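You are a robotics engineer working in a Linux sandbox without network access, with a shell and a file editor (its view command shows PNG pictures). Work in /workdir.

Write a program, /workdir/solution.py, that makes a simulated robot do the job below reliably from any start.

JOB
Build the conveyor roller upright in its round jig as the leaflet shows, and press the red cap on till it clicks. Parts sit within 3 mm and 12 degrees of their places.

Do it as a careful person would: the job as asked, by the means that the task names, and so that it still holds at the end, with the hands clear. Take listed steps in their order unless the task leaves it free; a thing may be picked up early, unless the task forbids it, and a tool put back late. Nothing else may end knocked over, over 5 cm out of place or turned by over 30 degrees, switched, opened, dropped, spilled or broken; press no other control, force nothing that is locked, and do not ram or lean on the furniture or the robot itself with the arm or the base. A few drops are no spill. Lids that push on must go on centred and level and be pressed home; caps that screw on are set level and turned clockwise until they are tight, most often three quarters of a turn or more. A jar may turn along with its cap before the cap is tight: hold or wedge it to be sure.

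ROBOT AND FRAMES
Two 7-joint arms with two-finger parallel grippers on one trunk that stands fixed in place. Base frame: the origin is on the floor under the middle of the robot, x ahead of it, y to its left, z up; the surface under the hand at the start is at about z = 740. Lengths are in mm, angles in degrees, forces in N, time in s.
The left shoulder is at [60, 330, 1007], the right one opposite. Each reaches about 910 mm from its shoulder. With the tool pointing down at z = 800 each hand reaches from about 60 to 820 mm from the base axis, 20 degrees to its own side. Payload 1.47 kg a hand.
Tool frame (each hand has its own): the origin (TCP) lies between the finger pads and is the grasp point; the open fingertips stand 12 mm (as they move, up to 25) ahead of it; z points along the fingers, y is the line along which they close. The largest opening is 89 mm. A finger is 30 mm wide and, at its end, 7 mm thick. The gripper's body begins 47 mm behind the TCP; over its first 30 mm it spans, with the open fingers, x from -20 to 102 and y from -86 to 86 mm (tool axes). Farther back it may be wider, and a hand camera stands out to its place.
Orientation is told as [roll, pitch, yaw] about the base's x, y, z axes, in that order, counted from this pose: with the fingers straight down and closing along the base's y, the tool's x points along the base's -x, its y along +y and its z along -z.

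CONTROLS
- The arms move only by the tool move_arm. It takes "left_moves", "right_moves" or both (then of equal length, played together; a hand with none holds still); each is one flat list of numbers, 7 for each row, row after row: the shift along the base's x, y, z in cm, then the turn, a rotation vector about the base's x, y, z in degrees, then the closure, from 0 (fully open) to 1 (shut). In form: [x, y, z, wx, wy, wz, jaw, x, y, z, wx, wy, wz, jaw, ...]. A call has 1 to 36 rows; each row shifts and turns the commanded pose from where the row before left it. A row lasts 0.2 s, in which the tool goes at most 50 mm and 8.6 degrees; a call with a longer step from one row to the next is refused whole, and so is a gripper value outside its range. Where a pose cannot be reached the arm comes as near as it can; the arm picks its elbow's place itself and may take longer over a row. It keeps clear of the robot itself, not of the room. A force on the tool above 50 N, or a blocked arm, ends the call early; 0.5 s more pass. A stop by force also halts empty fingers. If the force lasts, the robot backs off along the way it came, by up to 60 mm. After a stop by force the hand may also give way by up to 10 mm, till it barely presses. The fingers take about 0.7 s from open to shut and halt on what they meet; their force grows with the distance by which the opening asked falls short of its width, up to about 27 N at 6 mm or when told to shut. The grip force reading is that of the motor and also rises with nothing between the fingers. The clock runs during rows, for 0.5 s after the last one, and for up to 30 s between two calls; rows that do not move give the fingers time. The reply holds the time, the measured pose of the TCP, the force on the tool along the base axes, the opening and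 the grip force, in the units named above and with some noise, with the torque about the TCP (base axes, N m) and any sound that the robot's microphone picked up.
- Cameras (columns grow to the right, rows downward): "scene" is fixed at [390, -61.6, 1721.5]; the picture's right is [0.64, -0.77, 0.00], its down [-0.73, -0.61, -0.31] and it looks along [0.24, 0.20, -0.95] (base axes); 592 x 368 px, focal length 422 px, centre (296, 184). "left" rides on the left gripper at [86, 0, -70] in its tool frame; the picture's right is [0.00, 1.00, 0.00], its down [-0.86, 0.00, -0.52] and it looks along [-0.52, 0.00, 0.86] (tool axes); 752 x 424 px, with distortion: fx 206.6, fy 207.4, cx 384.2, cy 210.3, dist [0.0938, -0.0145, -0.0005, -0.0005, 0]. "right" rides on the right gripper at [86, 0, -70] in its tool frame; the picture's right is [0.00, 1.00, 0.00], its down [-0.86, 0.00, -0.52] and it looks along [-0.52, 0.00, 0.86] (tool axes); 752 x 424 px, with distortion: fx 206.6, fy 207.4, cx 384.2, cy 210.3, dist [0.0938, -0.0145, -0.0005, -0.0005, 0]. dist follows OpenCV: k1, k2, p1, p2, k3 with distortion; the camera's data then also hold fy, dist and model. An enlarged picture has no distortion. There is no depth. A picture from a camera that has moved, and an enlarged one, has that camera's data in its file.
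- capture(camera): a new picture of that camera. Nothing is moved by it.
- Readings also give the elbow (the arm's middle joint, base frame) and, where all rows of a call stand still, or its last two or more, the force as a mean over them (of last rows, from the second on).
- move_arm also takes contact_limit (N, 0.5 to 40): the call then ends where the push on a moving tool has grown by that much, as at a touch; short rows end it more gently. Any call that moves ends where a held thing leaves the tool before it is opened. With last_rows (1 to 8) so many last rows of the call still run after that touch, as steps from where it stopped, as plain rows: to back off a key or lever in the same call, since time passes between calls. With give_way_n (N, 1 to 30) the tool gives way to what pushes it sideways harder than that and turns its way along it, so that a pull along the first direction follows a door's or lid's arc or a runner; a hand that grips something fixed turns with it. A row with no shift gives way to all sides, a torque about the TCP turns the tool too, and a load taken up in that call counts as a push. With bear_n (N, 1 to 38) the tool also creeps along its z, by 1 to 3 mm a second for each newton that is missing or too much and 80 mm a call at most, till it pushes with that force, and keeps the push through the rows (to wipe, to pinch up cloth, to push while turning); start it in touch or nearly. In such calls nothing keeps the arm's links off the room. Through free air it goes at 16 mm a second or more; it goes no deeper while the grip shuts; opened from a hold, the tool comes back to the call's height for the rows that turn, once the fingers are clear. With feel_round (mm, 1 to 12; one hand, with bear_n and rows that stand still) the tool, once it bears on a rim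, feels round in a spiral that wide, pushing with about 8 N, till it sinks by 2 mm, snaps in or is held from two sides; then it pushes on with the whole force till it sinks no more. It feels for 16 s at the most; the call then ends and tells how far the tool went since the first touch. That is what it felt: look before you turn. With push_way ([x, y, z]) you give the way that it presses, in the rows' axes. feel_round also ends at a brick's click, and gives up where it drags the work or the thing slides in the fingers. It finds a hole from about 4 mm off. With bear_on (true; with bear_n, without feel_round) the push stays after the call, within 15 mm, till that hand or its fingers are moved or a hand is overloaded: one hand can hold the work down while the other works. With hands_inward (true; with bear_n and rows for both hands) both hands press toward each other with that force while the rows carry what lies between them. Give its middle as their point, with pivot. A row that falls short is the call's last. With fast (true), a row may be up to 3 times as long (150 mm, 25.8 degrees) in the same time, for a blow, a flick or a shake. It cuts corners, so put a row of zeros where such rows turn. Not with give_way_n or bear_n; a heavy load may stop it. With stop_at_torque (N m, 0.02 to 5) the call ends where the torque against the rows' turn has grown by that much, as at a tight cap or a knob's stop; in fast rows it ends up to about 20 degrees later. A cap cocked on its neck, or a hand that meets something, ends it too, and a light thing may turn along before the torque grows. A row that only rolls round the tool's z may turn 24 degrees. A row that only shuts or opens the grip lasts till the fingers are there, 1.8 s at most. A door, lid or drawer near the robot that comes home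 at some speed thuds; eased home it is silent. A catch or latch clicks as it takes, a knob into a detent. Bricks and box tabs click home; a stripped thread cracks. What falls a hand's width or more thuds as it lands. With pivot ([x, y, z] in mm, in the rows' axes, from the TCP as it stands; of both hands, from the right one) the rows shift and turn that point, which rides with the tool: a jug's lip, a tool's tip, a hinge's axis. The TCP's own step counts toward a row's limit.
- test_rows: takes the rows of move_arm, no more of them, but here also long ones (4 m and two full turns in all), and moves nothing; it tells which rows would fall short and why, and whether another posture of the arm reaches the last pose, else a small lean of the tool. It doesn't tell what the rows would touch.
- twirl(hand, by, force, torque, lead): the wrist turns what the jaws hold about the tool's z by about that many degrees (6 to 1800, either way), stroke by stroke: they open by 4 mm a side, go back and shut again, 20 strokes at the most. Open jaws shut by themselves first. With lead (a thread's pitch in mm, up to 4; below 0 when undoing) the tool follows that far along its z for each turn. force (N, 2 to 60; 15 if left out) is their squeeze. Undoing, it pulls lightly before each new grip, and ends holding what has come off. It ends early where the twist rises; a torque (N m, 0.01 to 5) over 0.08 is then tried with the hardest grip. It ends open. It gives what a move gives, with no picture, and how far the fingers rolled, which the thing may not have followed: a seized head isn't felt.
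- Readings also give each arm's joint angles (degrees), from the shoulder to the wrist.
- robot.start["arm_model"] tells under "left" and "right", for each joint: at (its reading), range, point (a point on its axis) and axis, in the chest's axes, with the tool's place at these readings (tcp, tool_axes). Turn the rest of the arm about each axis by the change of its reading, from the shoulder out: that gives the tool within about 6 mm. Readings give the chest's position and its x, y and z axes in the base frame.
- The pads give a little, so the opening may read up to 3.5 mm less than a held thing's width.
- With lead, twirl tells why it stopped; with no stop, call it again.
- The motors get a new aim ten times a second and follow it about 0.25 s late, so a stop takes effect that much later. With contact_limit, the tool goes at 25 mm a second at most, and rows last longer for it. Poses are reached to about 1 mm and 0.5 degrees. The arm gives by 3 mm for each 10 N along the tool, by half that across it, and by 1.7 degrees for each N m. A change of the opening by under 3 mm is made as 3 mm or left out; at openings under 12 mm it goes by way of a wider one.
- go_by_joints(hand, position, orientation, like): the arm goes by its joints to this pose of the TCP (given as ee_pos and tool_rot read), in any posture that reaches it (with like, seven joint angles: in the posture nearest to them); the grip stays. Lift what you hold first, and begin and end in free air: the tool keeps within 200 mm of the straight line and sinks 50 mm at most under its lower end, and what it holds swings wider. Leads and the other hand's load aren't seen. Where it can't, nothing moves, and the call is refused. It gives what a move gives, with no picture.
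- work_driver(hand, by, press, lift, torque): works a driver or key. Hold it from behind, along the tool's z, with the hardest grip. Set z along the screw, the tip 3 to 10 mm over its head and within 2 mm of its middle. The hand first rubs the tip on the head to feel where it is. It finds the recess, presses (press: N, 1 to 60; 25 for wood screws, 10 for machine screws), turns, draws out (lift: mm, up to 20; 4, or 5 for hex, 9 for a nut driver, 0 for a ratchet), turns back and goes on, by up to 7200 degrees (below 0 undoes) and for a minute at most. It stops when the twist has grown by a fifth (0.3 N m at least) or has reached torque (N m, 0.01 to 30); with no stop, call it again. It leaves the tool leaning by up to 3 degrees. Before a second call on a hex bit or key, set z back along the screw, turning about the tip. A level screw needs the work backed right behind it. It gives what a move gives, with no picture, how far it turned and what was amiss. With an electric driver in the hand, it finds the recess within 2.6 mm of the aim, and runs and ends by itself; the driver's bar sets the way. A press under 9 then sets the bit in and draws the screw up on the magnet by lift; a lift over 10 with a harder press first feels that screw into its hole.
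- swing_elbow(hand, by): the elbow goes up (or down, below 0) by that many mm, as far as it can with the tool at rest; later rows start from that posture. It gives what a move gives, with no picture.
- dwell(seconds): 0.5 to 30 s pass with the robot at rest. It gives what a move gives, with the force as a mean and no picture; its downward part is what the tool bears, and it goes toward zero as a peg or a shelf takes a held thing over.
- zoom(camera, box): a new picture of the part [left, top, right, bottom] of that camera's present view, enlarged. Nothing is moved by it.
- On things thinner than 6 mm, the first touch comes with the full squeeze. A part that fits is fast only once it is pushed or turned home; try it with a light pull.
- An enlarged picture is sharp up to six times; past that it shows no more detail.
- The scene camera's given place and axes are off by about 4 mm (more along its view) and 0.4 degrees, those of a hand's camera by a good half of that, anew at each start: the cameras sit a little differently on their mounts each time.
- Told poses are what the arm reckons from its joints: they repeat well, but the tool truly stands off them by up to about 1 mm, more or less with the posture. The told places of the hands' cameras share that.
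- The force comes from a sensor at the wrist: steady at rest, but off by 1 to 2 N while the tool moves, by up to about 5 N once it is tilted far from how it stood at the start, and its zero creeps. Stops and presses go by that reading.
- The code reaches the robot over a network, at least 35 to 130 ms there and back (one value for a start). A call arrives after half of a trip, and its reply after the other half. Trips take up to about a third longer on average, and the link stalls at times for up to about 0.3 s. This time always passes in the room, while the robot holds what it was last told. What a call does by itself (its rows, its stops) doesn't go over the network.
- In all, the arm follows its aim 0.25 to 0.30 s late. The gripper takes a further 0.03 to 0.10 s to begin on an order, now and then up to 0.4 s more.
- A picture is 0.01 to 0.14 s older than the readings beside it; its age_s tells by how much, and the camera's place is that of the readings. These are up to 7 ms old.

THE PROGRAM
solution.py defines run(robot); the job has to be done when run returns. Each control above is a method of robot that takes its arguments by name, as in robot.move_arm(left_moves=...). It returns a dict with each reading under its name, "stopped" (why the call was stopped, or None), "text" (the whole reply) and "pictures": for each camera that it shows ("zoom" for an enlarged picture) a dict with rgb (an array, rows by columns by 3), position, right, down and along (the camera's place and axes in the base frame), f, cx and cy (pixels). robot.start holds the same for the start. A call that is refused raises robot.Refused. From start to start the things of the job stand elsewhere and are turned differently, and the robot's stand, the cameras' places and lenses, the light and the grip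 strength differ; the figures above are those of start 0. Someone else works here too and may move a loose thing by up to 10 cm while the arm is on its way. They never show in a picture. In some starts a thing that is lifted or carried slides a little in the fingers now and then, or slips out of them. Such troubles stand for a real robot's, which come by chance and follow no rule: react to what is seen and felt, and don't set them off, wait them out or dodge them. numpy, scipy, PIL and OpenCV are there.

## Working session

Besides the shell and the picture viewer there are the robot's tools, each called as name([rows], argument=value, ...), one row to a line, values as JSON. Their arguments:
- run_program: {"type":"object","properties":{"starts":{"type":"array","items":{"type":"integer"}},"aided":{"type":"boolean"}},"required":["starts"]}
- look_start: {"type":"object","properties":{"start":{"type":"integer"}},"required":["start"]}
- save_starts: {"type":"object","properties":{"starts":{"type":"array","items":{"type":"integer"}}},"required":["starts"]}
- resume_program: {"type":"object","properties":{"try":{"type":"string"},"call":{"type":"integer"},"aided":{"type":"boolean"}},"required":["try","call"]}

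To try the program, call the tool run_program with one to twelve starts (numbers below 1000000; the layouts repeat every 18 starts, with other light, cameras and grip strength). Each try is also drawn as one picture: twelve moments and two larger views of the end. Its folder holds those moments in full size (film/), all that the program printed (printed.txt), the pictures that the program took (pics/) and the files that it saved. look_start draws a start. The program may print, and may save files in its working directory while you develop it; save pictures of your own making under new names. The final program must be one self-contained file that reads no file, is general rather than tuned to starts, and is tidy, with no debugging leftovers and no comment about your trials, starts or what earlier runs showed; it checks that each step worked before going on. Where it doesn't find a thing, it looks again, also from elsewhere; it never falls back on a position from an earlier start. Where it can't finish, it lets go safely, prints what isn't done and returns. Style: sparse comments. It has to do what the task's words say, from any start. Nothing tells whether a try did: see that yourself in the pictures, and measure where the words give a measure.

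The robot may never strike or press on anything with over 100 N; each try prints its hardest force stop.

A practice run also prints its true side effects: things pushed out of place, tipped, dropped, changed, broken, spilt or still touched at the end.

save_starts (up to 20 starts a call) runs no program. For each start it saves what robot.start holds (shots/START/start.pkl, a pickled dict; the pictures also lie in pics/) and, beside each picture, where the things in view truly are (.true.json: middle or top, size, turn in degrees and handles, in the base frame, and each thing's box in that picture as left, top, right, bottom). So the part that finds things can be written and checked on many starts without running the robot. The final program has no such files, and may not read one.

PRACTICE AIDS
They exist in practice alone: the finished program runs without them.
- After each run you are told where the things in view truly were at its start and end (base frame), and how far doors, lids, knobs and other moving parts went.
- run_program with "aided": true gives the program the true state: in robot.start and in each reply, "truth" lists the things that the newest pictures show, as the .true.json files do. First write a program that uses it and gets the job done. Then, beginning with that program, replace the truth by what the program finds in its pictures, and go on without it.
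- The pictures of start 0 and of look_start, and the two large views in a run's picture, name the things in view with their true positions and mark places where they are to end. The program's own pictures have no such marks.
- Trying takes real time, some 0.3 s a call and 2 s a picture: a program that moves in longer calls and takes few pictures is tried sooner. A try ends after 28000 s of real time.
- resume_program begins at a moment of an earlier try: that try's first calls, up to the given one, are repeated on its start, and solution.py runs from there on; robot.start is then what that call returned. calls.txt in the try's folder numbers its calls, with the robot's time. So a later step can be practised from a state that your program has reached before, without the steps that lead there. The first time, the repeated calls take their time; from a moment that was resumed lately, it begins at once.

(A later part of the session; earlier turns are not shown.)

View /workdir/runs/043_start30/film.png

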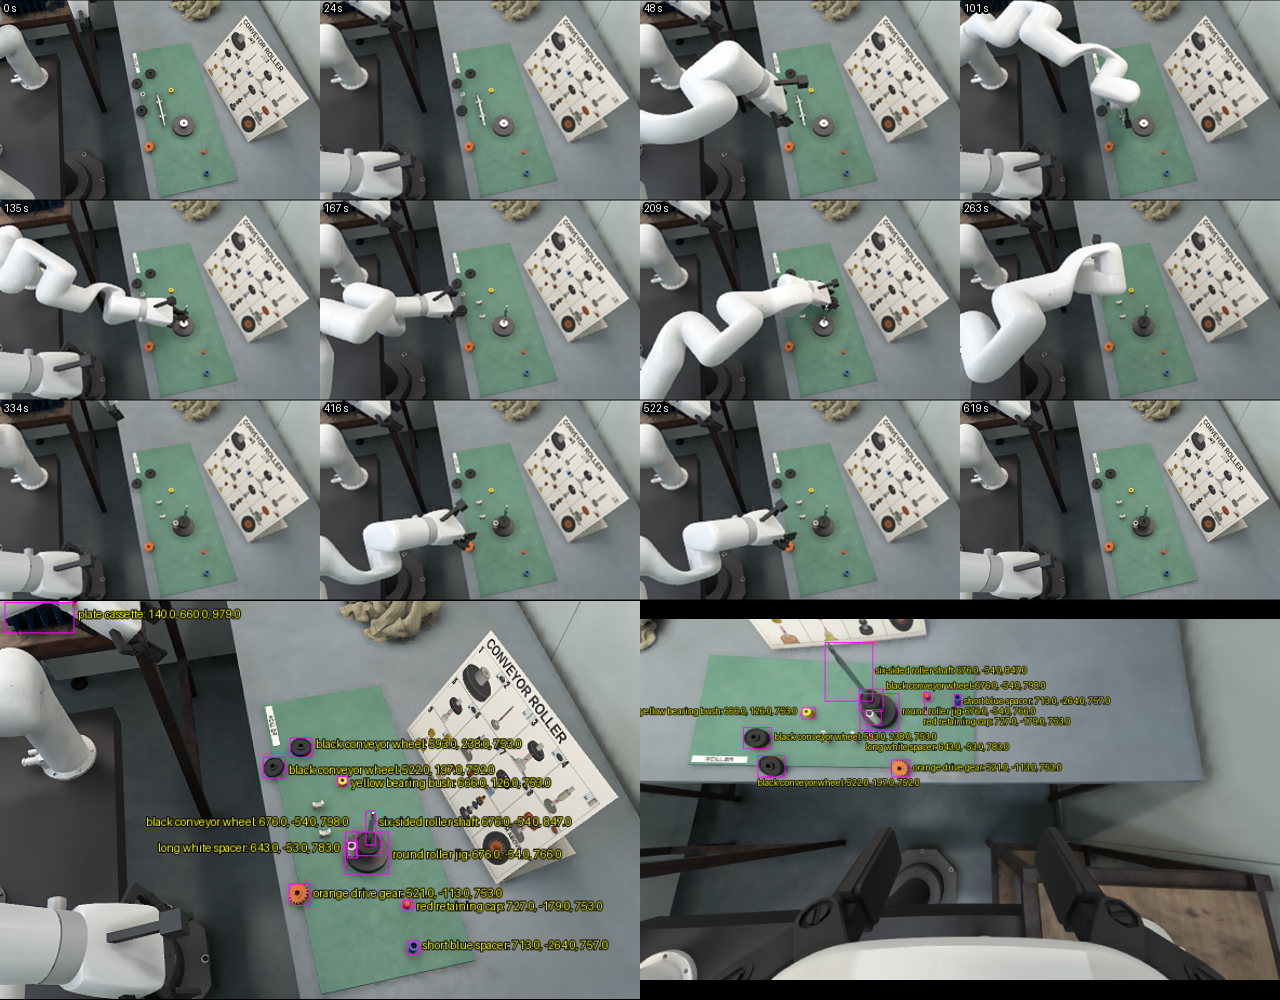

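```bash
cd /workdir && sed -n 620,1230p dev/final.py
```

```text
    def rims(self, pose):
        points = np.concatenate([ring(self.width / 2, h * self.height, 12)[:, 0] for h in np.linspace(-0.5, 0.5, 9)])
        return pose.middle + points @ pose.rot.T


def both_ends(*pairs):
    return tuple((size, side * height) for size, height in pairs for side in (1, -1))


def tube(name, colour, width, height, bore):
    outer, half = width / 2, height / 2
    return Part(name, colour, width, height,
                Shape(((outer, -half, half),), both_ends((outer, half - 0.6), (bore / 2, half)), bore=bore / 2))


WHEEL = Part("black wheel", "black", 50, 14, Shape(
    ((25, -3.5, 3.5), (10.5, -7, 7)), both_ends((25, 4), (21, 5), (20, 3.5), (10.5, 7)), both_ends((10.5, 7)), 5.8),
    sure=0.52)
GEAR = Part("orange gear", "orange", 42, 16, Shape(
    ((17.5, -5, 5), (10.5, -8, 8)), both_ends((10.5, 8)), both_ends((10.5, 8)), 5.8, teeth=(18, 17.7, 21.6, 5)),
    sure=0.5)
LONG_SPACER = tube("white spacer", "white", 19, 36, 12.2)
SHORT_SPACER = tube("blue spacer", "blue", 19, 22, 12.2)
BUSH = tube("yellow bush", "yellow", 22, 14, 8.5)
CAP = Part("red cap", "red", 16, 14, Shape(
    ((8, -7, 4.5), (5, 4.5, 7)), ((7.8, -6.9), (8, 4.5), (5, 7), (4.2, -7))), reversible=False)
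JIG = Part("jig", "grey", 90, 41, Shape(
    ((45, -20.5, -4), (16, -4, 20)), ((45, -20.5), (45.1, -3.5), (44.05, -3.5), (15.55, 20.5), (5.05, 20.5))),
    reversible=False)
JIG_BASE = Shape(JIG.shape.barrels[:1], JIG.shape.rings[:3])
JIG_BOSS = Shape(JIG.shape.barrels[1:], JIG.shape.rings[3:])
SHAFT = Part("shaft", "grey", 11.5, 165, Shape(
    ((4.9, -80.5, -60.5), (9, -60.5, -56.5), (4, 59.5, 80)), ((3, -82.5), (9, -60.5), (9, -56.5), (2.6, 82.5)),
    prism=(10, -56.5, 55.5)), reversible=False, sure=0.42)
SHAFT_FOOT = Shape(SHAFT.shape.barrels[:2], ((4.9, -80.5),) + SHAFT.shape.rings[1:3])
ORDER = (SHAFT, WHEEL, LONG_SPACER, WHEEL, SHORT_SPACER, WHEEL, GEAR, BUSH, CAP)
COLLAR = 4.0
BOTTOM_PIN = 22.0
TOP_PIN = 27.0
BOARD_THICKNESS = 6.0
BOARD_COLOUR = np.array([0.42, 0.57, 0.49], np.float32)
HUES = {"red": -3, "orange": 26, "yellow": 54, "blue": 217}


# ---------------------------------------------------------------- finding parts

def greenish(view):
    red, green, blue = cv2.split(cv2.GaussianBlur(view.rgb, (0, 0), 1.0))
    return (green * green > 1.27 * red * blue) & (green > 1.08 * red) & (green > blue) & (green > 35)


def coloured(view, colour):
    """How much each pixel is of a colour, from 0 to 1, judged against the board's green."""
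    board = greenish(view)
    if colour == "grey":
        return ~board
    gain = BOARD_COLOUR / np.median(view.rgb[board], 0) if board.mean() > 0.03 else np.float32(1 / 255)
    hue, saturation, value = cv2.split(cv2.cvtColor(cv2.GaussianBlur(view.rgb, (0, 0), 0.7) * gain, cv2.COLOR_RGB2HSV))
    if colour == "black":
        return (value < 0.4) & (saturation < 0.4) & ~(board & (value > 0.25))
    if colour == "white":
        return np.clip((value * (1 - saturation) - 0.48) / 0.25, 0, 1)
    reach = {"red": 17, "orange": 12, "yellow": 16, "blue": 20}[colour]
    return (np.abs(wrap(hue - HUES[colour])) < reach) & (saturation > 0.38) & (value > 0.15)


def spots(view, part, floor, hidden=None):
    """The pixels where a patch of the part's colour and size stands out most, each with its contrast."""
    scale = view.scale(view.onto(view.size / 2, floor))
    size = max(3, int(15 * scale) | 1)
    mask = coloured(view, part.colour).astype(np.float32)
    if hidden is not None:
        mask[hidden] = 0
    mask = cv2.morphologyEx(mask, cv2.MORPH_CLOSE, cv2.getStructuringElement(cv2.MORPH_ELLIPSE, (size, size)))
    radius = scale * part.width / 2
    inner, outer = (ndimage.gaussian_filter(mask, share * radius) for share in (0.6, 1.3))
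    contrast = inner - outer
    peaks = np.argwhere((contrast == ndimage.maximum_filter(contrast, int(2 * radius))) & (contrast > 0.13))
    found = [(float(contrast[row, column]), np.array([column, row], float)) for row, column in peaks]
    return sorted(found, key=lambda spot: -spot[0])


def upright_guesses(view, part, pixel, floor):
    tall = part.height > 1.5 * part.width
    return [Pose(view.onto(pixel, floor + part.height / 2 + rise) - rise * UP)
            for rise in ((0, part.height / 2) if tall else (0,))]


def other_guesses(view, part, pixel, floor):
    """The part propped on an edge, on its side or upside down."""
    ways = [(18, azimuth) for azimuth in range(0, 360, 90)]
    ways += [(90, azimuth) for azimuth in range(0, 180 if part.reversible else 360, 30)]
    ways += list(product((36, 58), range(0, 360, 45))) if part.six_sided else []
    ways += [] if part.reversible else [(180, 0)]
    rots = [turn(tilt * heading(azimuth + 90)) for tilt, azimuth in ways]
    return [Pose(view.onto(pixel, floor - part.rims(Pose(np.zeros(3), rot))[:, 2].min()), rot) for rot in rots]


def fit_part(views, part, guess, shift=2.5, tilt=7.0):
    spread = along(guess.rot, [shift] * 3 + [tilt, tilt, 6 if part.shape.teeth else 0])
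    if abs(guess.axis[2]) < 0.1:
        spread = spread * [1, 1, 0.3, 0.2, 0.2, 1.3]
    pose = fit_closely(views, replace(part.shape, hexagons=()), guess, spread)
    return fit_flats(views, part.shape, pose) if part.six_sided else pose


def flipped(pose):
    return Pose(pose.middle, pose.rot @ turn([180, 0, 0]), pose.match)


def colour_share(view, part, pose):
    """How much of the part's body, as the pose puts it in the picture, has the part's colour."""
    body = Pose(pose.middle, 0.8 * pose.rot)
    return float(view.sample(coloured(view, part.colour).astype(np.float32), part.rims(body)[None]).mean())


def overlap(view, part, pose, patch):
    """How well the part's silhouette and a patch of pixels cover each other, from 0 to 1."""
    points = np.concatenate([ring(*r)[:, 0] for r in part.shape.rings]) @ pose.rot.T + pose.middle
    hull = cv2.convexHull(np.int32(16 * view.project(points).clip(-9000, 9000)))
    silhouette = cv2.fillConvexPoly(np.zeros(patch.shape, np.uint8), hull, 1, shift=4) > 0
    return (silhouette & patch).sum() / max((silhouette | patch).sum(), 1)


def patch_at(view, part, pixel, floor):
    """The pixels of a smooth, plainly coloured part."""
    if part.colour not in HUES or part.shape.teeth:
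        return None
    rows, columns = np.indices(view.rgb.shape[:2])
    near = np.hypot(columns - pixel[0], rows - pixel[1]) < 1.2 * part.width * view.scale(view.onto(pixel, floor))
    points = cv2.findNonZero(np.uint8(ndimage.binary_opening(coloured(view, part.colour) & near, iterations=2)))
    return None if points is None else cv2.fillConvexPoly(np.zeros(near.shape, np.uint8), cv2.convexHull(points), 1) > 0


def recognise(view, part, pixels, floor):
    """The part's pose at one of the pixels, the first that leaves no doubt or else the likeliest."""
    best, top = None, -1.0
    rounds = [(upright_guesses,), (other_guesses,)] if part.reversible else [(upright_guesses, other_guesses)]
    for kinds, pixel in product(rounds, pixels):
        patch = patch_at(view, part, pixel, floor)
        for guess in (guess for guesses in kinds for guess in guesses(view, part, pixel, floor)):
            pose = fit_part([view], part, guess)
            merit = pose.match - (0 if patch is None else 3 * np.clip(0.96 - overlap(view, part, pose, patch), 0, 0.15))
            if merit > top:
                best, top = pose, merit
        if top > part.sure:
            break
    return best if best and best.match > 0.65 * part.sure else None


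def streaks(view, floor, count):
    """The middle and direction of the thin streaks that differ most from the board."""
    board = greenish(view)
    if board.mean() < 0.03:
        return []
    z, pitch = floor + 14, 2.0
    middle = view.onto(view.size / 2, z)
    steps = np.arange(-200, 201) * pitch
    points = middle + np.stack([*np.meshgrid(steps, steps, indexing="ij"), np.zeros((len(steps),) * 2)], -1)
    unlike = np.linalg.norm(view.rgb / np.median(view.rgb[board], 0) - 1, axis=2).clip(0, 0.5).astype(np.float32)
    flat = view.sample(np.maximum(unlike, np.float32(0.5) * ~board), points)
    flat[~view.shows(points)] = 0.5
    offsets = np.stack(np.meshgrid(*[np.arange(-42, 43) * pitch] * 2, indexing="ij"), -1)
    found = []
    for azimuth in range(0, 180, 5):
        ahead, aside = offsets @ heading(azimuth)[:2], offsets @ heading(azimuth + 90)[:2]
        strips = [np.float32((np.abs(ahead) < 78) & (np.abs(aside - at) < 3.5)) for at in (0, -14, 14)]
        streak, left, right = (cv2.filter2D(flat, -1, strip / strip.sum()) for strip in strips)
        contrast = streak - np.maximum(left, right)
        peak = np.unravel_index(contrast.argmax(), contrast.shape)
        found.append((contrast[peak], azimuth, points[peak]))
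    guesses = []
    for contrast, azimuth, point in sorted(found, key=lambda f: -f[0]):
        if contrast > 0.05 and all(length(other - point) > 50 for other, _ in guesses):
            guesses.append((point, azimuth))
    return guesses[:count]


def lying(azimuth, slope=0.0):
    return turn(slope * heading(azimuth - 90)) @ np.column_stack([UP, heading(azimuth - 90), heading(azimuth)])


def fit_lying_shaft(views, guess):
    """The shaft's pose at the height and slope of the guess."""
    spread = along(guess.rot, [0, 2, 4, 1.5, 0, 0])
    in_line = fit(views, SHAFT.shape, guess, spread, blurs=(2, 1.2, 0.6, 0.3))
    shifted = sorted((Pose(in_line.at(shift), in_line.rot) for shift in range(-42, 43, 2)),
                     key=lambda pose: -match_of(views, SHAFT.shape, pose, 0.8))
    rough = best_of(in_line, best_fit(views, SHAFT.shape, shifted[:4:3], spread, blurs=(1.2, 0.6, 0.3)))
    return fit_closely(views, SHAFT.shape, rough, along(rough.rot, [0.3, 1.5, 1.5, 0.5, 0.1, 2]))


def right_way_round(views, poses):
    """That pose of the shaft with which its collar and pins suit the pictures best."""
    return max(poses, key=lambda pose: pose.match + match_of(views, replace(SHAFT.shape, prism=()), pose, 0.3))


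def find_lying_shaft(view, floor, count):
    return [right_way_round([view], [fit_lying_shaft([view], Pose(point, lying(azimuth + way))) for way in (0, 180)])
            for point, azimuth in streaks(view, floor, count)]


def fit_propped_shaft(views, view, level, floor):
    """The shaft's pose with one end raised, along the line that a level pose has in one of the pictures."""
    guesses = []
    for shift, rise, way in product(range(-160, 1, 5), range(15, 91, 15), (1, -1)):
        low = view.onto(view.project(level.at(shift * way)), floor + 6)
        axis = unit(view.onto(view.project(level.at((shift + 150) * way)), floor + 6 + rise) - low)
        guesses += [Pose(low + axis * SHAFT.height / 2, lying(azimuth_of(a), 90 - tilt_of(a))) for a in (axis, -axis)]
    guesses = [guess for guess in guesses if all(other.shows(SHAFT.rims(guess)).mean() > 0.6 for other in views)]
    guesses.sort(key=lambda guess: -match_of(views, SHAFT.shape, guess, 1.2))
    fits = [fit(views, SHAFT.shape, guess, [2] * 6) for guess in guesses[:10:3]]
    return right_way_round(views, fits + [fit(views, SHAFT.shape, flipped(pose), [1] * 6) for pose in fits] + [level])


def triangulate_shaft(above, near, pose, floor):
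    """The shaft's pose from two pictures: it may lie in its cradle, on the board or across something."""
    views, pixel = [above, near], above.project(pose.middle)

    def guesses(rests):
        return [Pose(above.onto(pixel, floor + height), lying(azimuth, -slope))
                for height, slope in rests for azimuth in azimuth_of(pose.axis) + np.array([0, 180])]

    level = right_way_round(views, [fit_lying_shaft(views, guess) for guess in guesses([(21, 0), (7, 2)])])
    rests = [(height, slope) for height in range(9, 54, 2) for slope in range(-34, 35, 2) if height > 4 + abs(slope)]
    others = sorted(guesses(rests), key=lambda guess: -match_of(views, SHAFT.shape, guess, 0.8))[:12:4]
    propped = best_fit(views, SHAFT.shape, others, [1.5, 1.5, 1.5, 1, 1, 1], blurs=(0.7, 0.3, 0.1))
    return propped if propped.match > level.match + 0.12 else level


def fit_held(view, part, expected):
    """The pose of a part between the fingers, in which it may have slid down or swivelled."""
    _, rot, opening = view.hand
    if part is SHAFT:
        across = unit(np.cross(rot[:, 1], expected.axis))
        square = np.column_stack([across, np.cross(expected.axis, across), expected.axis])
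        expected = replace(expected, rot=square @ turn(UP * (30 if opening < 10.6 else 0)))
    spin = [0, 0, 0, *expected.axis * (part.six_sided or part is SHAFT)]
    sliding = np.r_[along(rot, [0.7, 0.2, 0.7, 0, 0, 0]), [[0, 0, 2.5, 0, 0, 0], spin]]
    swivelling = np.r_[along(rot, [1, 0.2, 1, 0, 1 if part is SHAFT else 4, 0]), [[0, 0, 1.5, 0, 0, 0], spin]]
    slid = best_of(*(fit_closely([view], part.shape, expected.changed(np.r_[-sunk * UP, 0, 0, 0]), sliding)
                     for sunk in ((0, 7, 14) if part.height > 20 else (0, 5))))
    poses = [fit_closely([view], part.shape, slid, swivelling)]
    if max(slid.match, poses[0].match) < min(part.sure, expected.match - 0.08):
        swivels = [slid.changed(np.r_[0, 0, 0, pitch * rot[:, 1]]) for pitch in (-30, -18, -7, 7, 18, 30)]
        poses += [fit_closely([view], part.shape, guess, 2 * swivelling) if part is SHAFT
                  else fit_part([view], part, guess) for guess in swivels]
    swivelled = best_of(*poses)
    return swivelled if swivelled.match > slid.match + (0.01 if part is SHAFT else 0.07) else slid


def shaft_top(free):
    """The shape of as much of the standing shaft as sticks out, with heights counted from its tip."""
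    pin, rings = ((4, -min(free, 23), -2.5),), ((2.6, 0), (4, -2.5))
    if free < TOP_PIN + 5:
        return Shape(pin, rings)
    return Shape(pin, rings, ((10, -TOP_PIN),), prism=(10, -min(free, 55), -TOP_PIN))


# ---------------------------------------------------------------- the bench

class Bench:
    """What is known of the board and the things on it."""

    def __init__(self):
        self.top = 746.0
        self.low = self.high = None
        self.jig = self.tip = None
        self.posts = []
        self.loose = []
        self.mistaken = []
        self.bumps = []
        self.built = []

    @property
    def middle(self):
        return np.r_[(self.low + self.high) / 2, self.top]

    @property
    def boss(self):
        return self.jig.at(JIG.height / 2)

    @property
    def seat(self):
        """The height at which the next part comes to rest."""
        return self.boss[2] + COLLAR + sum(part.height for part in self.built[1:])

    def set_top(self, z):
        for pose in [self.jig, self.tip] + [pose for _, pose in self.loose]:
            if pose:
                pose.middle = pose.middle + (z - self.top) * UP
        self.top = z

    def place_jig(self, jig):
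        if self.tip:
            self.tip = Pose(self.tip.middle + jig.middle - self.jig.middle, self.tip.rot)
        self.jig = jig

    def off_board(self, points):
< truncated lines 301-346 >
...p + 15) + 5.5 * UP)
                      for contrast, pixel in spots(view, replace(JIG, colour=colour), self.top)]
            for contrast, place in [spot for spot in places if self.off_board(spot[1]) < 25][:4]:
                pose = fit([view], JIG_BASE, Pose(place), [5, 5, 0, 0, 0, 0], blurs=(3, 1.5, 0.7, 0.3))
                if pose.match > 0.28 and self.off_board(pose.middle) < 30:
                    found.append((pose.match + contrast, pose))
        return max(found, key=lambda f: f[0], default=(0, None))[1]

    def find_standing_shaft(self, view):
        middle = self.boss + (SHAFT.height / 2 - BOTTOM_PIN) * UP
        turned = [Pose(middle, turn(UP * angle)) for angle in range(0, 60, 15)]
        swings = [[*np.cross(np.radians(axis), 70 * UP), *axis] for axis in np.eye(3)[:2]]
        pose = best_fit([view], SHAFT.shape, turned, swings + [[0, 0, 1, 0, 0, 0], [0, 0, 0, 0, 0, 6]])
        found = pose.match > 0.28
        self.tip = Pose(pose.at(SHAFT.height / 2), turn(UP * azimuth_of(pose.rot[:, 0]))) if found else None
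        return pose if found else None

    def find_on_shaft(self, view, part):
        shape = replace(part.shape, hexagons=())
        places = [Pose(self.on_shaft(z + part.height / 2), self.tip.rot)
                  for z in np.arange(self.seat, self.tip.middle[2] + 2)]
        guesses = sorted(places, key=lambda pose: -match_of([view], shape, pose, 1.0))[:9:4] + places[:1]
        spread = [0.7, 0.7, 1.2, 1, 1, 6 if shape.teeth else 0]
        pose = best_of(*(fit_closely([view], shape, guess, spread) for guess in guesses))
        astray = length(pose.middle - self.on_shaft(pose.middle[2]))
        if pose.match < 0.55 * part.sure or astray > 5 or pose.at(-part.height / 2)[2] < self.seat - 4:
            return None
        return pose if pose.match / part.sure + 2 * colour_share(view, part, pose) > 1.05 else None

    def stuck(self, part, pose):
        return part is not SHAFT and pose.at(-part.height / 2)[2] > self.seat + 7

    def at_rest(self, view, part, pose, within):
        """The pose, set level and onto the board or table if it is nearly so."""
        if part.reversible and pose.axis[2] < 0:
            pose = flipped(pose)
        if part is SHAFT or propped(part, pose):
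            return pose
        standing = abs(pose.axis[2]) > 0.7
        z = self.floor(pose.middle) + (part.height if standing else part.width) / 2
        if abs(pose.middle[2] - z) > within:
            return pose
        level = turn_between(pose.axis, unit(pose.axis * ([0, 0, 1] if standing else [1, 1, 0]))) @ pose.rot
        guess = Pose(view.onto(view.project(pose.middle), z), level)
        return Pose(fit([view], part.shape, guess, [0.5, 0.5, 0, 0, 0, 0], blurs=(0.3, 0.1)).middle, level, pose.match)

    def stack_mask(self, view, with_base):
        """The pixels that show the jig, what stands in it, or the shaft's cradle."""
        mask = np.zeros(view.rgb.shape[:2], np.uint8)
        posts = len(self.posts)
        columns = self.columns()[:2 + posts + len(self.built)]
        bottoms = [self.top, columns[0, 3]] + [self.top] * posts + [self.boss[2]] * len(self.built)
        for (x, y, radius, top), bottom in list(zip(columns, bottoms))[0 if with_base else 1:]:
            points = np.concatenate([ring(radius + 2, z, 24)[:, 0] for z in (bottom, top)]) + [x, y, 0]
            cv2.fillConvexPoly(mask, cv2.convexHull(view.project(points).clip(-9000, 9000).astype(np.int32)), 1)
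        return mask > 0

    def candidates(self, view, part):
        """The pixels at which a loose part of this kind may be, each with its contrast."""
        hidden = None if part.colour in HUES else self.stack_mask(view, part.colour == "black")
        found = []
        for contrast, pixel in spots(view, part, self.top, hidden)[:30]:
            place = view.onto(pixel, self.top + 7)
            if part.colour in HUES or (place[0] > self.low[0] - 45 and view.shows(place[None])[0]):
                found.append((contrast * np.interp(self.off_board(place), [10, 35], [1, 0.4]), pixel))
        return sorted(found, key=lambda spot: -spot[0])[:12]

    def shaft_sightings(self, views):
        level = [(view, pose) for view in views for pose in find_lying_shaft(view, self.top, 3) if pose.match > 0.1]
        poses = [pose for _, pose in level]
        if all(pose.match < 0.3 or self.doubts(SHAFT, pose) for pose in poses):
            poses += [fit_propped_shaft(views, view, pose, self.top) for view, pose in level]
        return [(pose.match - 0.05 * (abs(pose.axis[2]) > 0.1), pose) for pose in poses if pose.match > 0.15]

    def sightings(self, views, part):
        if part is SHAFT:
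            return self.shaft_sightings(views)
        found, shape = [], replace(part.shape, hexagons=())
        for view in views:
            for contrast, pixel in self.candidates(view, part):
                pose = best_fit([view], shape, upright_guesses(view, part, pixel, self.top), [3, 3, 1, 3, 3, 0])
                if part.colour in HUES or pose.match + contrast > 0.55:
                    found.append((pose.match + contrast, pose))
        return found

    def take_stock(self, views):
        """Lists the loose parts anew, the likeliest sightings of each kind."""
        wanted, first = ORDER[len(self.built):], not self.loose and not self.built
        self.loose = []
        for part in dict.fromkeys(wanted):
            sightings = [(merit * 0.5 ** self.doubts(part, pose), pose) for merit, pose in self.sightings(views, part)]
            distinct = []
            for _, pose in sorted(sightings, key=lambda sighting: -sighting[0]):
                if all(length((pose.middle - other.middle)[:2]) > 30 for other in distinct):
                    distinct.append(pose)
            self.loose += [(part, pose) for pose in distinct[:wanted.count(part)]]
            if first:
                self.mistaken += [(part, pose.middle) for pose in distinct[wanted.count(part):]]

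    def doubts(self, part, pose):
        """How many reasons there are to distrust a sighting. The board's edge and label look much like the shaft."""
        along_edge = part is SHAFT and all(self.off_board(pose.at(h)) > -30 for h in (-60, 60))
        return (sum(kind is part and length((at - pose.middle)[:2]) < 20 for kind, at in self.mistaken)
                + 2 * along_edge + (self.off_board(pose.middle) > 35))

    def barred(self, pos, rot):
        """Whether the fingers have met something on their way down to about this pose."""
        return any(length((pos - at)[:2]) < 9 and abs(rot[:, 1] @ closing) > 0.95 for at, closing in self.bumps)

    def count_in(self, part):
        self.built.append(part)
        alike = sorted((pose for kind, pose in self.loose if kind is part), key=lambda pose: -pose.match)
        for pose in alike[ORDER[len(self.built):].count(part):]:
            self.update(pose)

    def update(self, old, part=None, new=None):
        self.loose = [entry for entry in self.loose if entry[1] is not old] + ([(part, new)] if new else [])

    def free_places(self):
        """Places on the board with room round them, the roomiest and most central first."""
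        places = np.array([[x, y, self.top] for x in np.arange(self.low[0] + 45, self.high[0] - 40, 25)
                           for y in np.arange(self.low[1] + 60, self.high[1] - 55, 25)])
        columns = self.columns()
        room = (np.linalg.norm(places[:, None, :2] - columns[:, :2], axis=2) - columns[:, 2]).min(1)
        merit = np.minimum(room, 75) - 0.08 * np.linalg.norm(places - self.middle + [50, 0, 0], axis=1)
        return [places[k] for k in np.argsort(-merit) if room[k] > 38]


# ---------------------------------------------------------------- planning

@lru_cache
def hand_points(opening):
    """The hand as balls in the tool frame: x, y, z and radius."""
    half, tip = opening / 2, tip_reach(opening)
    boxes = [([-21, 0, -100], [29, 51, -46]), ([-38, 0, -150], [38, 51, -100]), ([-56, 0, -120], [-33, 25, -80]),
             ([-15, half, tip - 40], [15, half + 7, tip]), ([-10, half + 7, tip - 56], [10, half + 16, tip - 9]),
             ([-15, half, -75], [15, half * 0.75 + 50, tip - 50])]
    points = [np.stack(np.meshgrid(*[np.linspace(a, b, 2 + int((b - a) / 8)) for a, b in zip(low, high)]), -1)
              for low, high in boxes]
    camera = [(75, -76), (95, -64), (110, -87), (90, -99)]
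    points += [line([a[0], y, a[1]], [b[0], y, b[1]], 6)[:, 0] for a, b in zip(camera, camera[1:] + camera[:1])
               for y in (0, 6, 13)]
    points = np.concatenate([p.reshape(-1, 3) for p in points])
    points = np.concatenate([points, points * [1, -1, 1]])
    return np.r_[np.c_[points, np.zeros(len(points))], [[0, 0, z, 50] for z in range(-180, -241, -20)]]


def clearance(points, radii, columns):
    low = points[:, 2] - radii < columns[:, 3].max() + 15
    points, radii = points[low, None], radii[low, None]
    aside = np.hypot(points[..., 0] - columns[:, 0], points[..., 1] - columns[:, 1]) - columns[:, 2] - 2
    return (np.maximum(aside, points[..., 2] - columns[:, 3]) - radii).min(initial=15)


def park_pose(arm):
    return np.array([350.0, 290.0 * arm.kinematics.outward, 1100.0]), leaning(0, 40)


def upright_hold(held, azimuth):
    """Tool axes, turned to the azimuth, with which the held part stands upright."""
    rot = leaning(azimuth)
    return turn_between(rot @ held.axis, UP) @ rot


def propped(part, pose):
    """Whether a part neither stands nor lies flat, so that it is best set down before it is used."""
    return part is not SHAFT and abs(wrap(tilt_of(pose.axis), 90)) > 6


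def right_way_up(part, held):
    """A held pose, with that end of a reversible part called its top which the hand can turn upward."""
    return flipped(held) if part.reversible and not -45 < upright_lean(held.axis) <= 135 else held


@dataclass
class Reach:
    arm: Arm
    pos: np.ndarray
    rot: np.ndarray
    opening: float
    cost: float
    entry: np.ndarray = None    # where the hand comes down from with a part
    onward: "Reach" = None      # where it takes the part that it grips here
    joints: np.ndarray = None

    def holding(self, part, pose):
        """The pose that a part has in the tool frame once the pads have squared it up."""
        held = pose.inside(self.pos, self.rot)
        square = unit(held.axis * ([0, 1, 0] if abs(held.axis[1]) > 0.7 else [1, 0, 1]))
        return right_way_up(part, Pose(held.middle * [1, 0, 1], turn_between(held.axis, square) @ held.rot, 1.0))


class Planner:
    def __init__(self, bench):
        self.bench = bench

    def balls(self, arm, pos, rot, opening):
        hand = hand_points(round(opening))
        back, wrist = arm.kinematics.wrist(pos, rot)
        onward = unit(arm.kinematics.shoulder - wrist) + 0.1 * UP
        forearm = np.r_[np.linspace(back, wrist, 4), wrist + np.arange(20, 161, 20)[:, None] * onward]
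        return np.r_[pos + hand[:, :3] @ rot.T, forearm], np.r_[hand[:, 3], np.full(len(forearm), 50)]

    def floor_gap(self, arm, pos, rot, opening):
        points, radii = self.balls(arm, pos, rot, opening)
        return (points[:, 2] - radii - self.bench.floor(points)).min()

    def gap(self, arm, pos, rot, opening, columns):
        return clearance(*self.balls(arm, pos, rot, opening), columns)

    def strain(self, arm, pos, rot):
        """How awkward a pose is for the arm; infinite if it is out of reach."""
        body = arm.kinematics
        back, wrist = body.wrist(pos, rot)
        stretch, out = length(wrist - body.shoulder), body.outward * (wrist - body.shoulder)[1]
        to_idle_hand = length((back - park_pose(arm)[0] * [1, -1, 1])[:2])
        if not 130 < stretch < 638 or out > 50 or to_idle_hand < 170:
            return np.inf
        twist = body.outward * wrap(azimuth_of(np.cross(UP, rot[:, 1])) - azimuth_of(back - body.shoulder))
        # With the hand in line with the forearm, straight moves swing the elbow aside.
        cost = np.interp(twist, [-135, -38, -25, 22, 36, 135], [115, 14, 32, 32, 0, 100], left=np.inf, right=np.inf)
        cost += 90 * sum(length((pos - at)[:2]) < 60 and length(turn_of(rot @ axes.T)) < 28
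                         for at, axes in arm.unreached)
        return cost + max(stretch - 590, 0) + 0.15 * max(-out - 330, 0) + max(out, 0) + max(225 - to_idle_hand, 0)

    def over(self, arm, pos, rot, hang=0.0):
        """Where the hand can come in and leave above pos. `hang` is how far a held thing reaches below the TCP."""
        clear = max(self.bench.columns()[:, 3].max() + 52, self.bench.top + 150) if self.bench.jig else pos[2]
        high = np.r_[pos[:2], max(pos[2], clear + max(hang, 28))]
        wrist = arm.kinematics.wrist(high, rot)[1] - arm.kinematics.shoulder
        excess = length(wrist[:2]) - np.sqrt(max(625 ** 2 - wrist[2] ** 2, 0))
        return high - max(excess, 0) * unit(wrist * [1, 1, 0])

    def leads_to(self, way, joints, *first):
        """Whether the arm can take a part to a way by straight moves, and leave again."""
        places = (way.entry, way.pos, self.over(way.arm, way.pos, way.rot))
        return way.arm.kinematics.follow(joints, *first, *((pos, way.rot) for pos in places), margin=10) is not None

    def confirmed(self, options, carrying=False):
        """The cheapest option that the arm's joints allow. Preferred are those that a part is carried straight
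        to or from, and those from which the arm rises and comes back in the same posture."""
        best, least = None, np.inf
        for reach in sorted(options, key=lambda option: option.cost)[:30]:
            if reach.cost >= least:
                break
            arm, body = reach.arm, reach.arm.kinematics
            for joints in body.postures(reach.pos, reach.rot):
                risen = body.follow(joints, (self.over(arm, reach.pos, reach.rot), reach.rot))
                if risen is None or reach.cost >= least:
                    continue
                back = body.follow(risen, (reach.pos, reach.rot))
                straight = self.leads_to(reach, arm.joints) if carrying else (
                    not reach.onward or self.leads_to(reach.onward, joints, (reach.pos + HOVER * UP, reach.rot)))
                cost = reach.cost + 45 * (not straight) + 60 * (back is None or np.abs(back - joints).max() > 25)
                if cost < least:
                    best, least = replace(reach, joints=joints), cost
        return best

    def passable(self, part, held, waypoints, way):
        """Whether straight moves through the waypoints are free for hand and part, and lead on to the way."""
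        arm, columns = way.arm, self.bench.columns()
        pos, rot = arm.aim, arm.aim_rot
        for next_pos, next_rot in waypoints:
            shift, spin = next_pos - pos, turn_of(next_rot @ rot.T)
            count = 1 + int(max(length(shift) / 20, length(spin) / 8))
            for _ in range(count):
```

```bash
cd /workdir && sed -n 1230,1620p dev/final.py
```

```text
            for _ in range(count):
                pos, rot = pos + shift / count, turn(spin / count) @ rot
                rims = part.rims(held.carried(pos, rot))
                points, radii = self.balls(arm, pos, rot, part.span(held))
                points, radii = np.r_[points, rims], np.r_[radii, np.zeros(len(rims))]
                if clearance(points, radii, columns) < 6 or (points[:, 2] - radii).min() < self.bench.top + 10:
                    return False
        return self.leads_to(way, arm.joints, *waypoints)

    def reach(self, arm, pos, rot, width, columns, cost=0.0):
        """A pose that the hand comes down to from above, opened round a width, with what it costs."""
        cost += self.strain(arm, pos, rot)
        if cost < np.inf and not self.bench.barred(pos, rot):
            way = np.linspace(pos + HOVER * UP, self.over(arm, pos, rot), 4)
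            for play in (12, 7):
                gap = min(self.gap(arm, at, rot, width + play, columns) for at in (pos, *way[1:3]))
                if gap > 1:
                    tightness = max(10 - gap, 0) + 12 - play
                    return Reach(arm, pos, rot, width + play, cost + 5 * tightness, pos + 35 * UP)
        return Reach(arm, pos, rot, width, np.inf)

    def grip(self, arm, middle, depth, span, azimuth, lean, columns, cost):
        """A grip whose lowest pad corners reach `depth` below a part's middle, or as far as the floor lets them."""
        rot, side, angle = leaning(azimuth, lean), np.sign(lean), np.radians(abs(lean))
        behind = depth * np.tan(angle)
        ahead = min(depth / np.tan(angle), 30 / np.cos(angle) - behind)
        corner = middle - depth * UP - side * (ahead - behind) / 2 * heading(azimuth)
        pos = corner - rot @ (finger_corner(span - 1.5) * [side, 1, 1])
        if self.strain(arm, pos, rot) < np.inf:
            lift = max(0, *(SKIM - self.floor_gap(arm, pos, rot, span + play) for play in (-1.5, 12)))
            if lift < min(depth + 1.5, 7.5):
                return self.reach(arm, pos + lift * UP, rot, span, columns, cost + 8 * lift)
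        return Reach(arm, pos, rot, span, np.inf)

    def grips(self, arms, part, pose, handy=True, built=None, offsets=(0,), high=False):
        """Grips on a loose part. The handy ones hold it the way that it can go into the stack.
        High ones take only its upper half, and so reach over what is beside it."""
        azimuth = azimuth_of(pose.axis)
        if abs(pose.axis[2]) > 0.7:
            depth = part.height / 2 - SKIM
            leans = (LEAN,) if handy else (LEAN, 25, 62, 5, -20, -40)
            ways = [(part.width, a, lean, 0, 300 * abs(pose.axis @ heading(a + 90))
                     + abs(lean + np.degrees(pose.axis @ heading(a)) - LEAN))
                    for a in range(-130, 131, 10) for lean in leans]
        else:
            depth = np.clip(pose.middle[2] - self.bench.floor(pose.middle) - SKIM, 4, 14)
            turns = (0, 180) if part.reversible or not handy else (0,)
            leans = (-22, -12, -4) if handy else (-20, 5, 25, LEAN) + (62, -40) * high
            ways = [(part.width, azimuth + t, lean, 0, 1.5 * abs(lean + 25)) for t in turns for lean in leans]
            if part is not SHAFT and handy:
                flush = [(part.width, azimuth + t, -4, 16 - part.height / 2, 35) for t in turns]
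                ways = flush if part is CAP else ways + flush
            elif part is not SHAFT:
                ways += [(part.height, azimuth + t, lean, 0, 80) for t in (90, -90) for lean in leans]
        columns, depth = self.bench.columns(pose, built), 2.5 if high else depth
        grips = []
        for arm, (span, a, lean, shift, cost), offset in product(arms, ways, offsets):
            if part is SHAFT:
                grips.append(self.grip(arm, pose.at(offset), depth, span, a, lean, columns, cost + 0.9 * abs(offset)))
            elif abs(lean) < 30 or abs(offset) < 5:
                middle = pose.middle + (shift + offset) * heading(a)
                grips.append(self.grip(arm, middle, depth, span, a, lean, columns, cost))
        return sorted((grip for grip in grips if grip.cost < np.inf), key=lambda grip: grip.cost)

    def ways_on(self, arm, part, held):
        """Poses at which the hand can let go of the part at its place in the stack."""
        bench = self.bench
        if part is not ORDER[len(bench.built)] or abs(held.axis[1]) > 0.1 or not 38 < upright_lean(held.axis) < 95:
            return
        columns, azimuths = bench.columns(), np.arange(-130, 131, 10.0)
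        if part is SHAFT:
            seated, travel, drops = bench.boss + (SHAFT.height / 2 - BOTTOM_PIN) * UP, BOTTOM_PIN, (0,)
        else:
            seated = np.r_[bench.boss[:2], bench.seat + part.height / 2]
            travel = bench.tip.middle[2] - bench.seat
            drops = np.arange(0, np.clip(travel - 7 - TOP_PIN * part.six_sided, 1, 40), 1.5)
            if part.six_sided:
                first = azimuth_of(bench.tip.rot[:, 0]) - azimuth_of(upright_hold(held, 0) @ held.rot[:, 0])
                azimuths = wrap(first + np.arange(0, 360, 60))
        for azimuth in azimuths:
            rot = upright_hold(held, azimuth)
            pos = seated - rot @ held.middle
            cost = max(self.strain(arm, pos + rise * UP, rot) for rise in (0, travel + 15))
            for drop in drops if cost < np.inf else ():
                if self.gap(arm, pos + drop * UP, rot, part.width + 3, columns) > 0.8:
                    yield Reach(arm, pos + drop * UP, rot, part.width + 14, cost + drop, pos + (travel + 10) * UP)
                    break

    def straight_plan(self, arms, part, pose):
        """A grip from which the same hand can put the part in its place."""
        if propped(part, pose):
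            return None
        options = []
        offsets = (0, -14, 14, -27, 27) if part is SHAFT and self.bench.posts else (0,)
        for arm in arms:
            for grip in self.grips([arm], part, pose, offsets=offsets)[:8]:
                ways = sorted(self.ways_on(arm, part, grip.holding(part, pose)), key=lambda way: way.cost)
                options += [replace(grip, cost=grip.cost + way.cost, onward=way) for way in ways[:3]]
        return self.confirmed(options)

    def plan(self, arms, part, pose):
        grip = self.straight_plan(arms, part, pose)
        choices = (((0, -14, 14, -27, 27), False), ((-38, 40, 50), False)) if part is SHAFT else (
            ((0,), False), ((-9, 9), False), ((0, -2), True))
        for offsets, high in choices:
            grip = grip or self.confirmed(self.grips(arms, part, pose, handy=False, offsets=offsets, high=high))
        return grip

    def lookout(self, arms, point):
        """A pose from which a hand's camera sees a point from above."""
        options = []
        for arm in arms:
            azimuth = azimuth_of(point - arm.kinematics.shoulder)
            for back in (0, 70, 140, 210, 280):
                pos, rot = point + 200 * UP - back * heading(azimuth), leaning(azimuth)
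                options.append(Reach(arm, pos, rot, FULL_OPENING, self.strain(arm, pos, rot) + back / 3))
        return self.confirmed(options)

    def serves_stack(self, arm):
        """Whether the arm can work at the top of the stack from a wide enough range of sides."""
        top = self.bench.boss + 160 * UP
        return sum(self.strain(arm, top - rot @ finger_corner(30), rot) < np.inf
                   for rot in map(leaning, range(-130, 131, 10))) > 6

    def way_down(self, arm, arms, part, held):
        """A pose at which the hand can leave the part on a free place, so that a handy grip is then to be had."""
        takers = [other for other in arms if self.serves_stack(other)] or arms
        upright = upright_lean(held.axis)
        holds = [(leaning(0, np.clip(lean, -32, 60)), False) for lean in wrap(upright + np.array([90, -90]))
                 if -55 < lean < 75]
        if abs(held.axis[1]) > 0.7:
            holds = [(leaning(0, 25), False)]
        elif part is not SHAFT and -30 < upright < 72:
            holds.insert(0, (upright_hold(held, 0), True))
        for allowed in (50, 110, 200):
            for (hold, standing), place in product(holds, self.bench.free_places()[:60]):
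                way = self.way_down_at(place, arm, takers, part, held, hold, standing, allowed + 60 * (not standing))
                if way:
                    return way
        for place in self.bench.free_places():
            rot = leaning(azimuth_of(place - arm.kinematics.shoulder), 20)
            rims = part.rims(held.carried(np.zeros(3), rot))
            pos = place - rot @ held.middle * [1, 1, 0] + max(-rims[:, 2].min(), 30) * UP
            way = self.confirmed([self.reach(arm, pos, rot, part.span(held), self.bench.columns())])
            if way:
                return way
        raise Setback(f"there is no free place for the {part.name}")

    def way_down_at(self, place, arm, takers, part, held, hold, standing, allowed):
        bench, columns = self.bench, self.bench.columns()

        def handy(pose):
            grips = self.grips(takers, part, pose, built=bench.built if part is SHAFT else ORDER)
            return grips and grips[0].cost < allowed

        rest = place + (part.height if standing else part.width) / 2 * UP
        if standing and not handy(Pose(rest)):
            return None
        options = []
        for azimuth in range(-130, 131, 10):
            rot = turn(UP * azimuth) @ hold
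            pos = rest - rot @ held.middle
            rims = part.rims(held.carried(pos, rot))
            if self.strain(arm, pos, rot) > allowed + 25 or bench.off_board(rims).max() > -10:
                continue
            if clearance(rims, np.zeros(len(rims)), columns) < 12:
                continue
            lift = max(0, SKIM - self.floor_gap(arm, pos, rot, part.span(held)), place[2] - rims[:, 2].min())
            if lift < 12 and (standing or handy(Pose(rest, lying(azimuth_of(rot @ held.axis))))):
                options.append(self.reach(arm, pos + lift * UP, rot, part.span(held), columns))
        return self.confirmed([option for option in options if option.cost < allowed + 25], carrying=True)


# ---------------------------------------------------------------- the job

class Job:
    def __init__(self, robot):
        self.robot = robot
        self.arms = [Arm(robot, side) for side in ("left", "right")]
        self.bench = Bench()
        self.planner = Planner(self.bench)
        self.load = self.overview = None
        self.surveys = 0

    # ---- getting about

    def hang(self, rot):
        """How far the held part reaches below the TCP."""
        if not self.load:
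            return 0.0
        _, part, held = self.load
        return -part.rims(held.carried(np.zeros(3), rot))[:, 2].min()

    def rise(self, arm):
        high = self.planner.over(arm, arm.aim, arm.aim_rot, self.hang(arm.aim_rot))
        if high[2] > arm.aim[2] + 1:
            straight = HOVER
            if self.bench.tip and length((arm.aim - self.bench.boss)[:2]) < 35:
                straight = max(HOVER, self.bench.tip.middle[2] + 45 - arm.aim[2])
            with suppress(OutOfReach):
                arm.go(arm.aim + min(straight, high[2] - arm.aim[2]) * UP, step=15)
                arm.go(high, step=30)

    def park(self, arm):
        if not arm.parked:
            self.rise(arm)
            arm.travel(*park_pose(arm))
            arm.parked = True

    def come_over(self, arm, pos, rot, joints=None):
        """Brings a hand high above a pose, at which the arm is to have the joints given."""
        for other in self.arms:
            if other is not arm:
                self.park(other)
        self.rise(arm)
        arm.travel(self.planner.over(arm, pos, rot, self.hang(rot)), rot, joints)

    def carry(self, pos, way):
        """Takes the held part to a place near a way, by a short and low path if there is one."""
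        (arm, part, held), rot = self.load, way.rot
        climb = max(pos[2] - arm.aim[2], 0) * UP
        paths = [[], [(arm.aim + climb / 2, arm.aim_rot)], [(arm.aim + climb, arm.aim_rot)],
                 [(arm.aim + climb + 45 * UP, arm.aim_rot), (pos + 45 * UP, rot)]]
        for waypoints in paths:
            if self.planner.passable(part, held, waypoints + [(pos, rot)], way):
                for waypoint in waypoints:
                    arm.go(*waypoint, step=25)
                break
        else:
            self.come_over(arm, pos, rot, way.joints)
        arm.go(pos, rot, step=25, rest=2)

    def feel_down(self, arm, by, step, force=4):
        """Lowers the hand. Returns False if it met something."""
        return arm.shift(-by * UP, step=step, contact_limit=force)

    # ---- looking

    def look_from(self, arm, eye, rot, point, zoom):
        self.come_over(arm, eye - rot @ CAMERA_PLACE, rot)
        arm.go(opening=FULL_OPENING, rest=2)
        return arm.look(point, zoom)

    def get_ready(self):
        for arm in self.arms:
            self.park(arm)
            arm.go(opening=FULL_OPENING, rest=1)
        self.bench.find_board([arm.look(np.array([600.0, 0.0, self.bench.top]), 1.1) for arm in self.arms])
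        for arm in self.arms:
            self.calibrate(arm)
        self.survey()

    def calibrate(self, arm):
        """Finds where the hand's camera truly sits, by the fingers' outline against the board."""
        found = []
        for ahead, aside in ((-20, 170), (20, 90), (-10, 230), (30, 30)):
            arm.mount = np.zeros(3)
            rot = leaning(0)
            eye = self.bench.middle + [ahead, aside * arm.kinematics.outward, 340]
            view = self.look_from(arm, eye, rot, eye - rot @ (CAMERA_PLACE - [0, 0, 5]), 2.6)
            (pos, rot, opening), view.hand = view.hand, None
            guesses = [Pose(pos + deeper * view.axes[2] + lower * view.axes[1], rot)
                       for deeper in (-7, 0, 7) for lower in (-5, 0, 5)]
            pads = best_fit([view], Pads(opening), guesses, [2, 2, 2, 0, 0, 0], blurs=(1, 0.5, 0.2), trust=0.001)
            found.append(pads.inside(pos, rot))
            if pads.match > 0.68:
                break
        if best_of(*found).match < 0.45:
            raise Setback(f"the {arm.side} camera does not see its fingers well")
        arm.mount = -best_of(*found).middle

    def survey(self):
        """Looks over the whole board, each time from somewhere else."""
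        bench = self.bench
        ahead, aside, height = ((-110, 170, 450), (-40, 110, 420), (-130, 250, 470), (-70, 210, 380))[self.surveys % 4]
        self.surveys += 1
        views = []
        for arm in self.arms:
            side = arm.kinematics.outward
            eye = bench.middle + [ahead, aside * side, height]
            views.append(self.look_from(arm, eye, leaning(0, 23), bench.middle + [-15, 170 * side, 0], height / 250))
        jig = bench.find_jig(views) or bench.jig
        if jig is None:
            raise Setback("the jig is not in sight")
        if bench.jig is None:
            self.gauge_jig(jig)
        elif length((jig.middle - bench.jig.middle)[:2]) > 8:
            known = bench.jig
            bench.place_jig(jig)
            try:
                bench.place_jig(self.measure_jig(self.look_at_stack()))
            except Setback:
                bench.place_jig(known)
        bench.find_board(views)
        bench.take_stock(views)

    def look_at_stack(self, aside=0):
        bench = self.bench
        back, height = (30, 230) if bench.tip is None else (180, 335)
        options = []
        for arm in self.arms:
            azimuth = azimuth_of(bench.boss - arm.kinematics.shoulder) + aside * arm.kinematics.outward
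            eye, rot = bench.boss - back * heading(azimuth) + height * UP, leaning(azimuth)
            options.append((self.planner.strain(arm, eye - rot @ CAMERA_PLACE, rot) + 40 * arm.parked, eye, rot, arm))
        _, eye, rot, arm = min(options, key=lambda option: option[0])
        return self.look_from(arm, eye, rot, bench.boss + (-10 if bench.tip is None else 70) * UP, 3.6)

    def gauge_jig(self, rough):
        """Measures the jig from right above, and by its size in the picture the height of the board."""
        bench = self.bench
        bench.jig = rough
        try:
            view = self.look_at_stack()
        finally:
            bench.jig = None
        guesses = [Pose(view.onto(view.project(rough.middle), rough.middle[2] + rise)) for rise in range(-16, 17, 8)]
        jig = best_fit([view], JIG.shape, guesses, [5, 5, 3, 0, 0, 0], blurs=(2.5, 1.2, 0.6, 0.3))
        jig = fit_closely([view], JIG.shape, jig, [1, 1, 4, 0, 0, 0])
        if jig.match < 0.55:
            raise Setback("the jig is not seen well")
        bench.jig, bench.top = jig, jig.middle[2] - JIG.height / 2

    def measure_jig(self, view):
        bench = self.bench
        shape = JIG_BASE if bench.tip else JIG.shape
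        jig = best_of(*(fit_closely([view], shape, bench.jig, [aside, aside, 0, 0, 0, 0]) for aside in (3, 0.8)))
        if jig.match < 0.3:
            raise Setback("the jig is not where it was")
        return jig

    def measure_tip(self, view, free, spread, needed):
        """Measures where the shaft's tip is and how its flats are turned. Returns whether it was seen well."""
        bench = self.bench
        shape = shaft_top(free)
        guess = Pose(np.r_[bench.tip.middle[:2], bench.boss[2] + SHAFT.height - BOTTOM_PIN], bench.tip.rot)
        tip = fit_closely([view], replace(shape, hexagons=(), prism=()), guess, [spread, spread, 0, 0, 0, 0])
        if shape.hexagons:
            turned = [Pose(tip.middle, tip.rot @ turn(UP * angle)) for angle in range(-30, 30, 3)]
            tip = max(turned, key=lambda pose: match_of([view], shape, pose, 0.2))
            tip = fit([view], shape, tip, [0.2, 0.2, 0.3, 0, 0, 2], blurs=(0.2, 0.1))
        if tip.match > needed:
            bench.tip = tip
        return tip.match > needed

    def inspect(self, part):
        """The part's pose if it is in the jig or on the shaft."""
        bench = self.bench
        for aside in (0, 25 if self.surveys % 2 else -25):
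            view = self.look_at_stack(aside)
            jig = self.measure_jig(view)
            # From this far, a small difference is the camera's error.
            if bench.tip and length(jig.middle - bench.jig.middle) < 6:
                view.position = view.position + bench.jig.middle - jig.middle
            else:
                bench.place_jig(jig)
            pose = bench.find_standing_shaft(view) if part is SHAFT else bench.find_on_shaft(view, part)
            if pose:
                return pose
        return None

    def locate(self, arm, part, expected):
        """Finds the part from high above, near where it was seen last."""
        bench = self.bench
        arm.go(opening=FULL_OPENING, rest=2)
        self.overview = view = arm.look(expected.middle, 2.6 if part is SHAFT else 3)
        if part is SHAFT:
            pose = right_way_round([view], [fit_lying_shaft([view], way) for way in (expected, flipped(expected))])
            poses = [pose, *find_lying_shaft(view, bench.top, 2)]
            pose = max(poses, key=lambda seen: seen.match * 0.5 ** bench.doubts(part, seen))
            pose = pose if pose.match > 0.2 else None
        else:
            pixels = [pixel for _, pixel in bench.candidates(view, part)]
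            pixels.sort(key=lambda pixel: length(pixel - view.project(expected.middle)))
            pose = recognise(view, part, pixels[:4], bench.top)
            if pose and (pose.match < part.sure or tilt_of(pose.axis) > 6):
                view = arm.look(pose.middle, 6 if part.width < 30 else 4.5)
                pose = recognise(view, part, [view.project(pose.middle)], bench.top)
        if pose is None:
            bench.mistaken.append((part, expected.middle))
            raise Setback(f"the {part.name} is not where it was seen")
        pose = bench.at_rest(view, part, pose, 6)
        bench.update(expected, part, pose)
        return pose

    def refine(self, arm, part, expected):
        """The part's pose from close above."""
        view = arm.look(expected.middle, 2.4 if part is SHAFT else 4)
        if part is SHAFT:
            pose = triangulate_shaft(self.overview, view, expected, self.bench.floor(expected.middle))
        else:
            pose = fit_part([view], part, expected, 1.5, 3)
```

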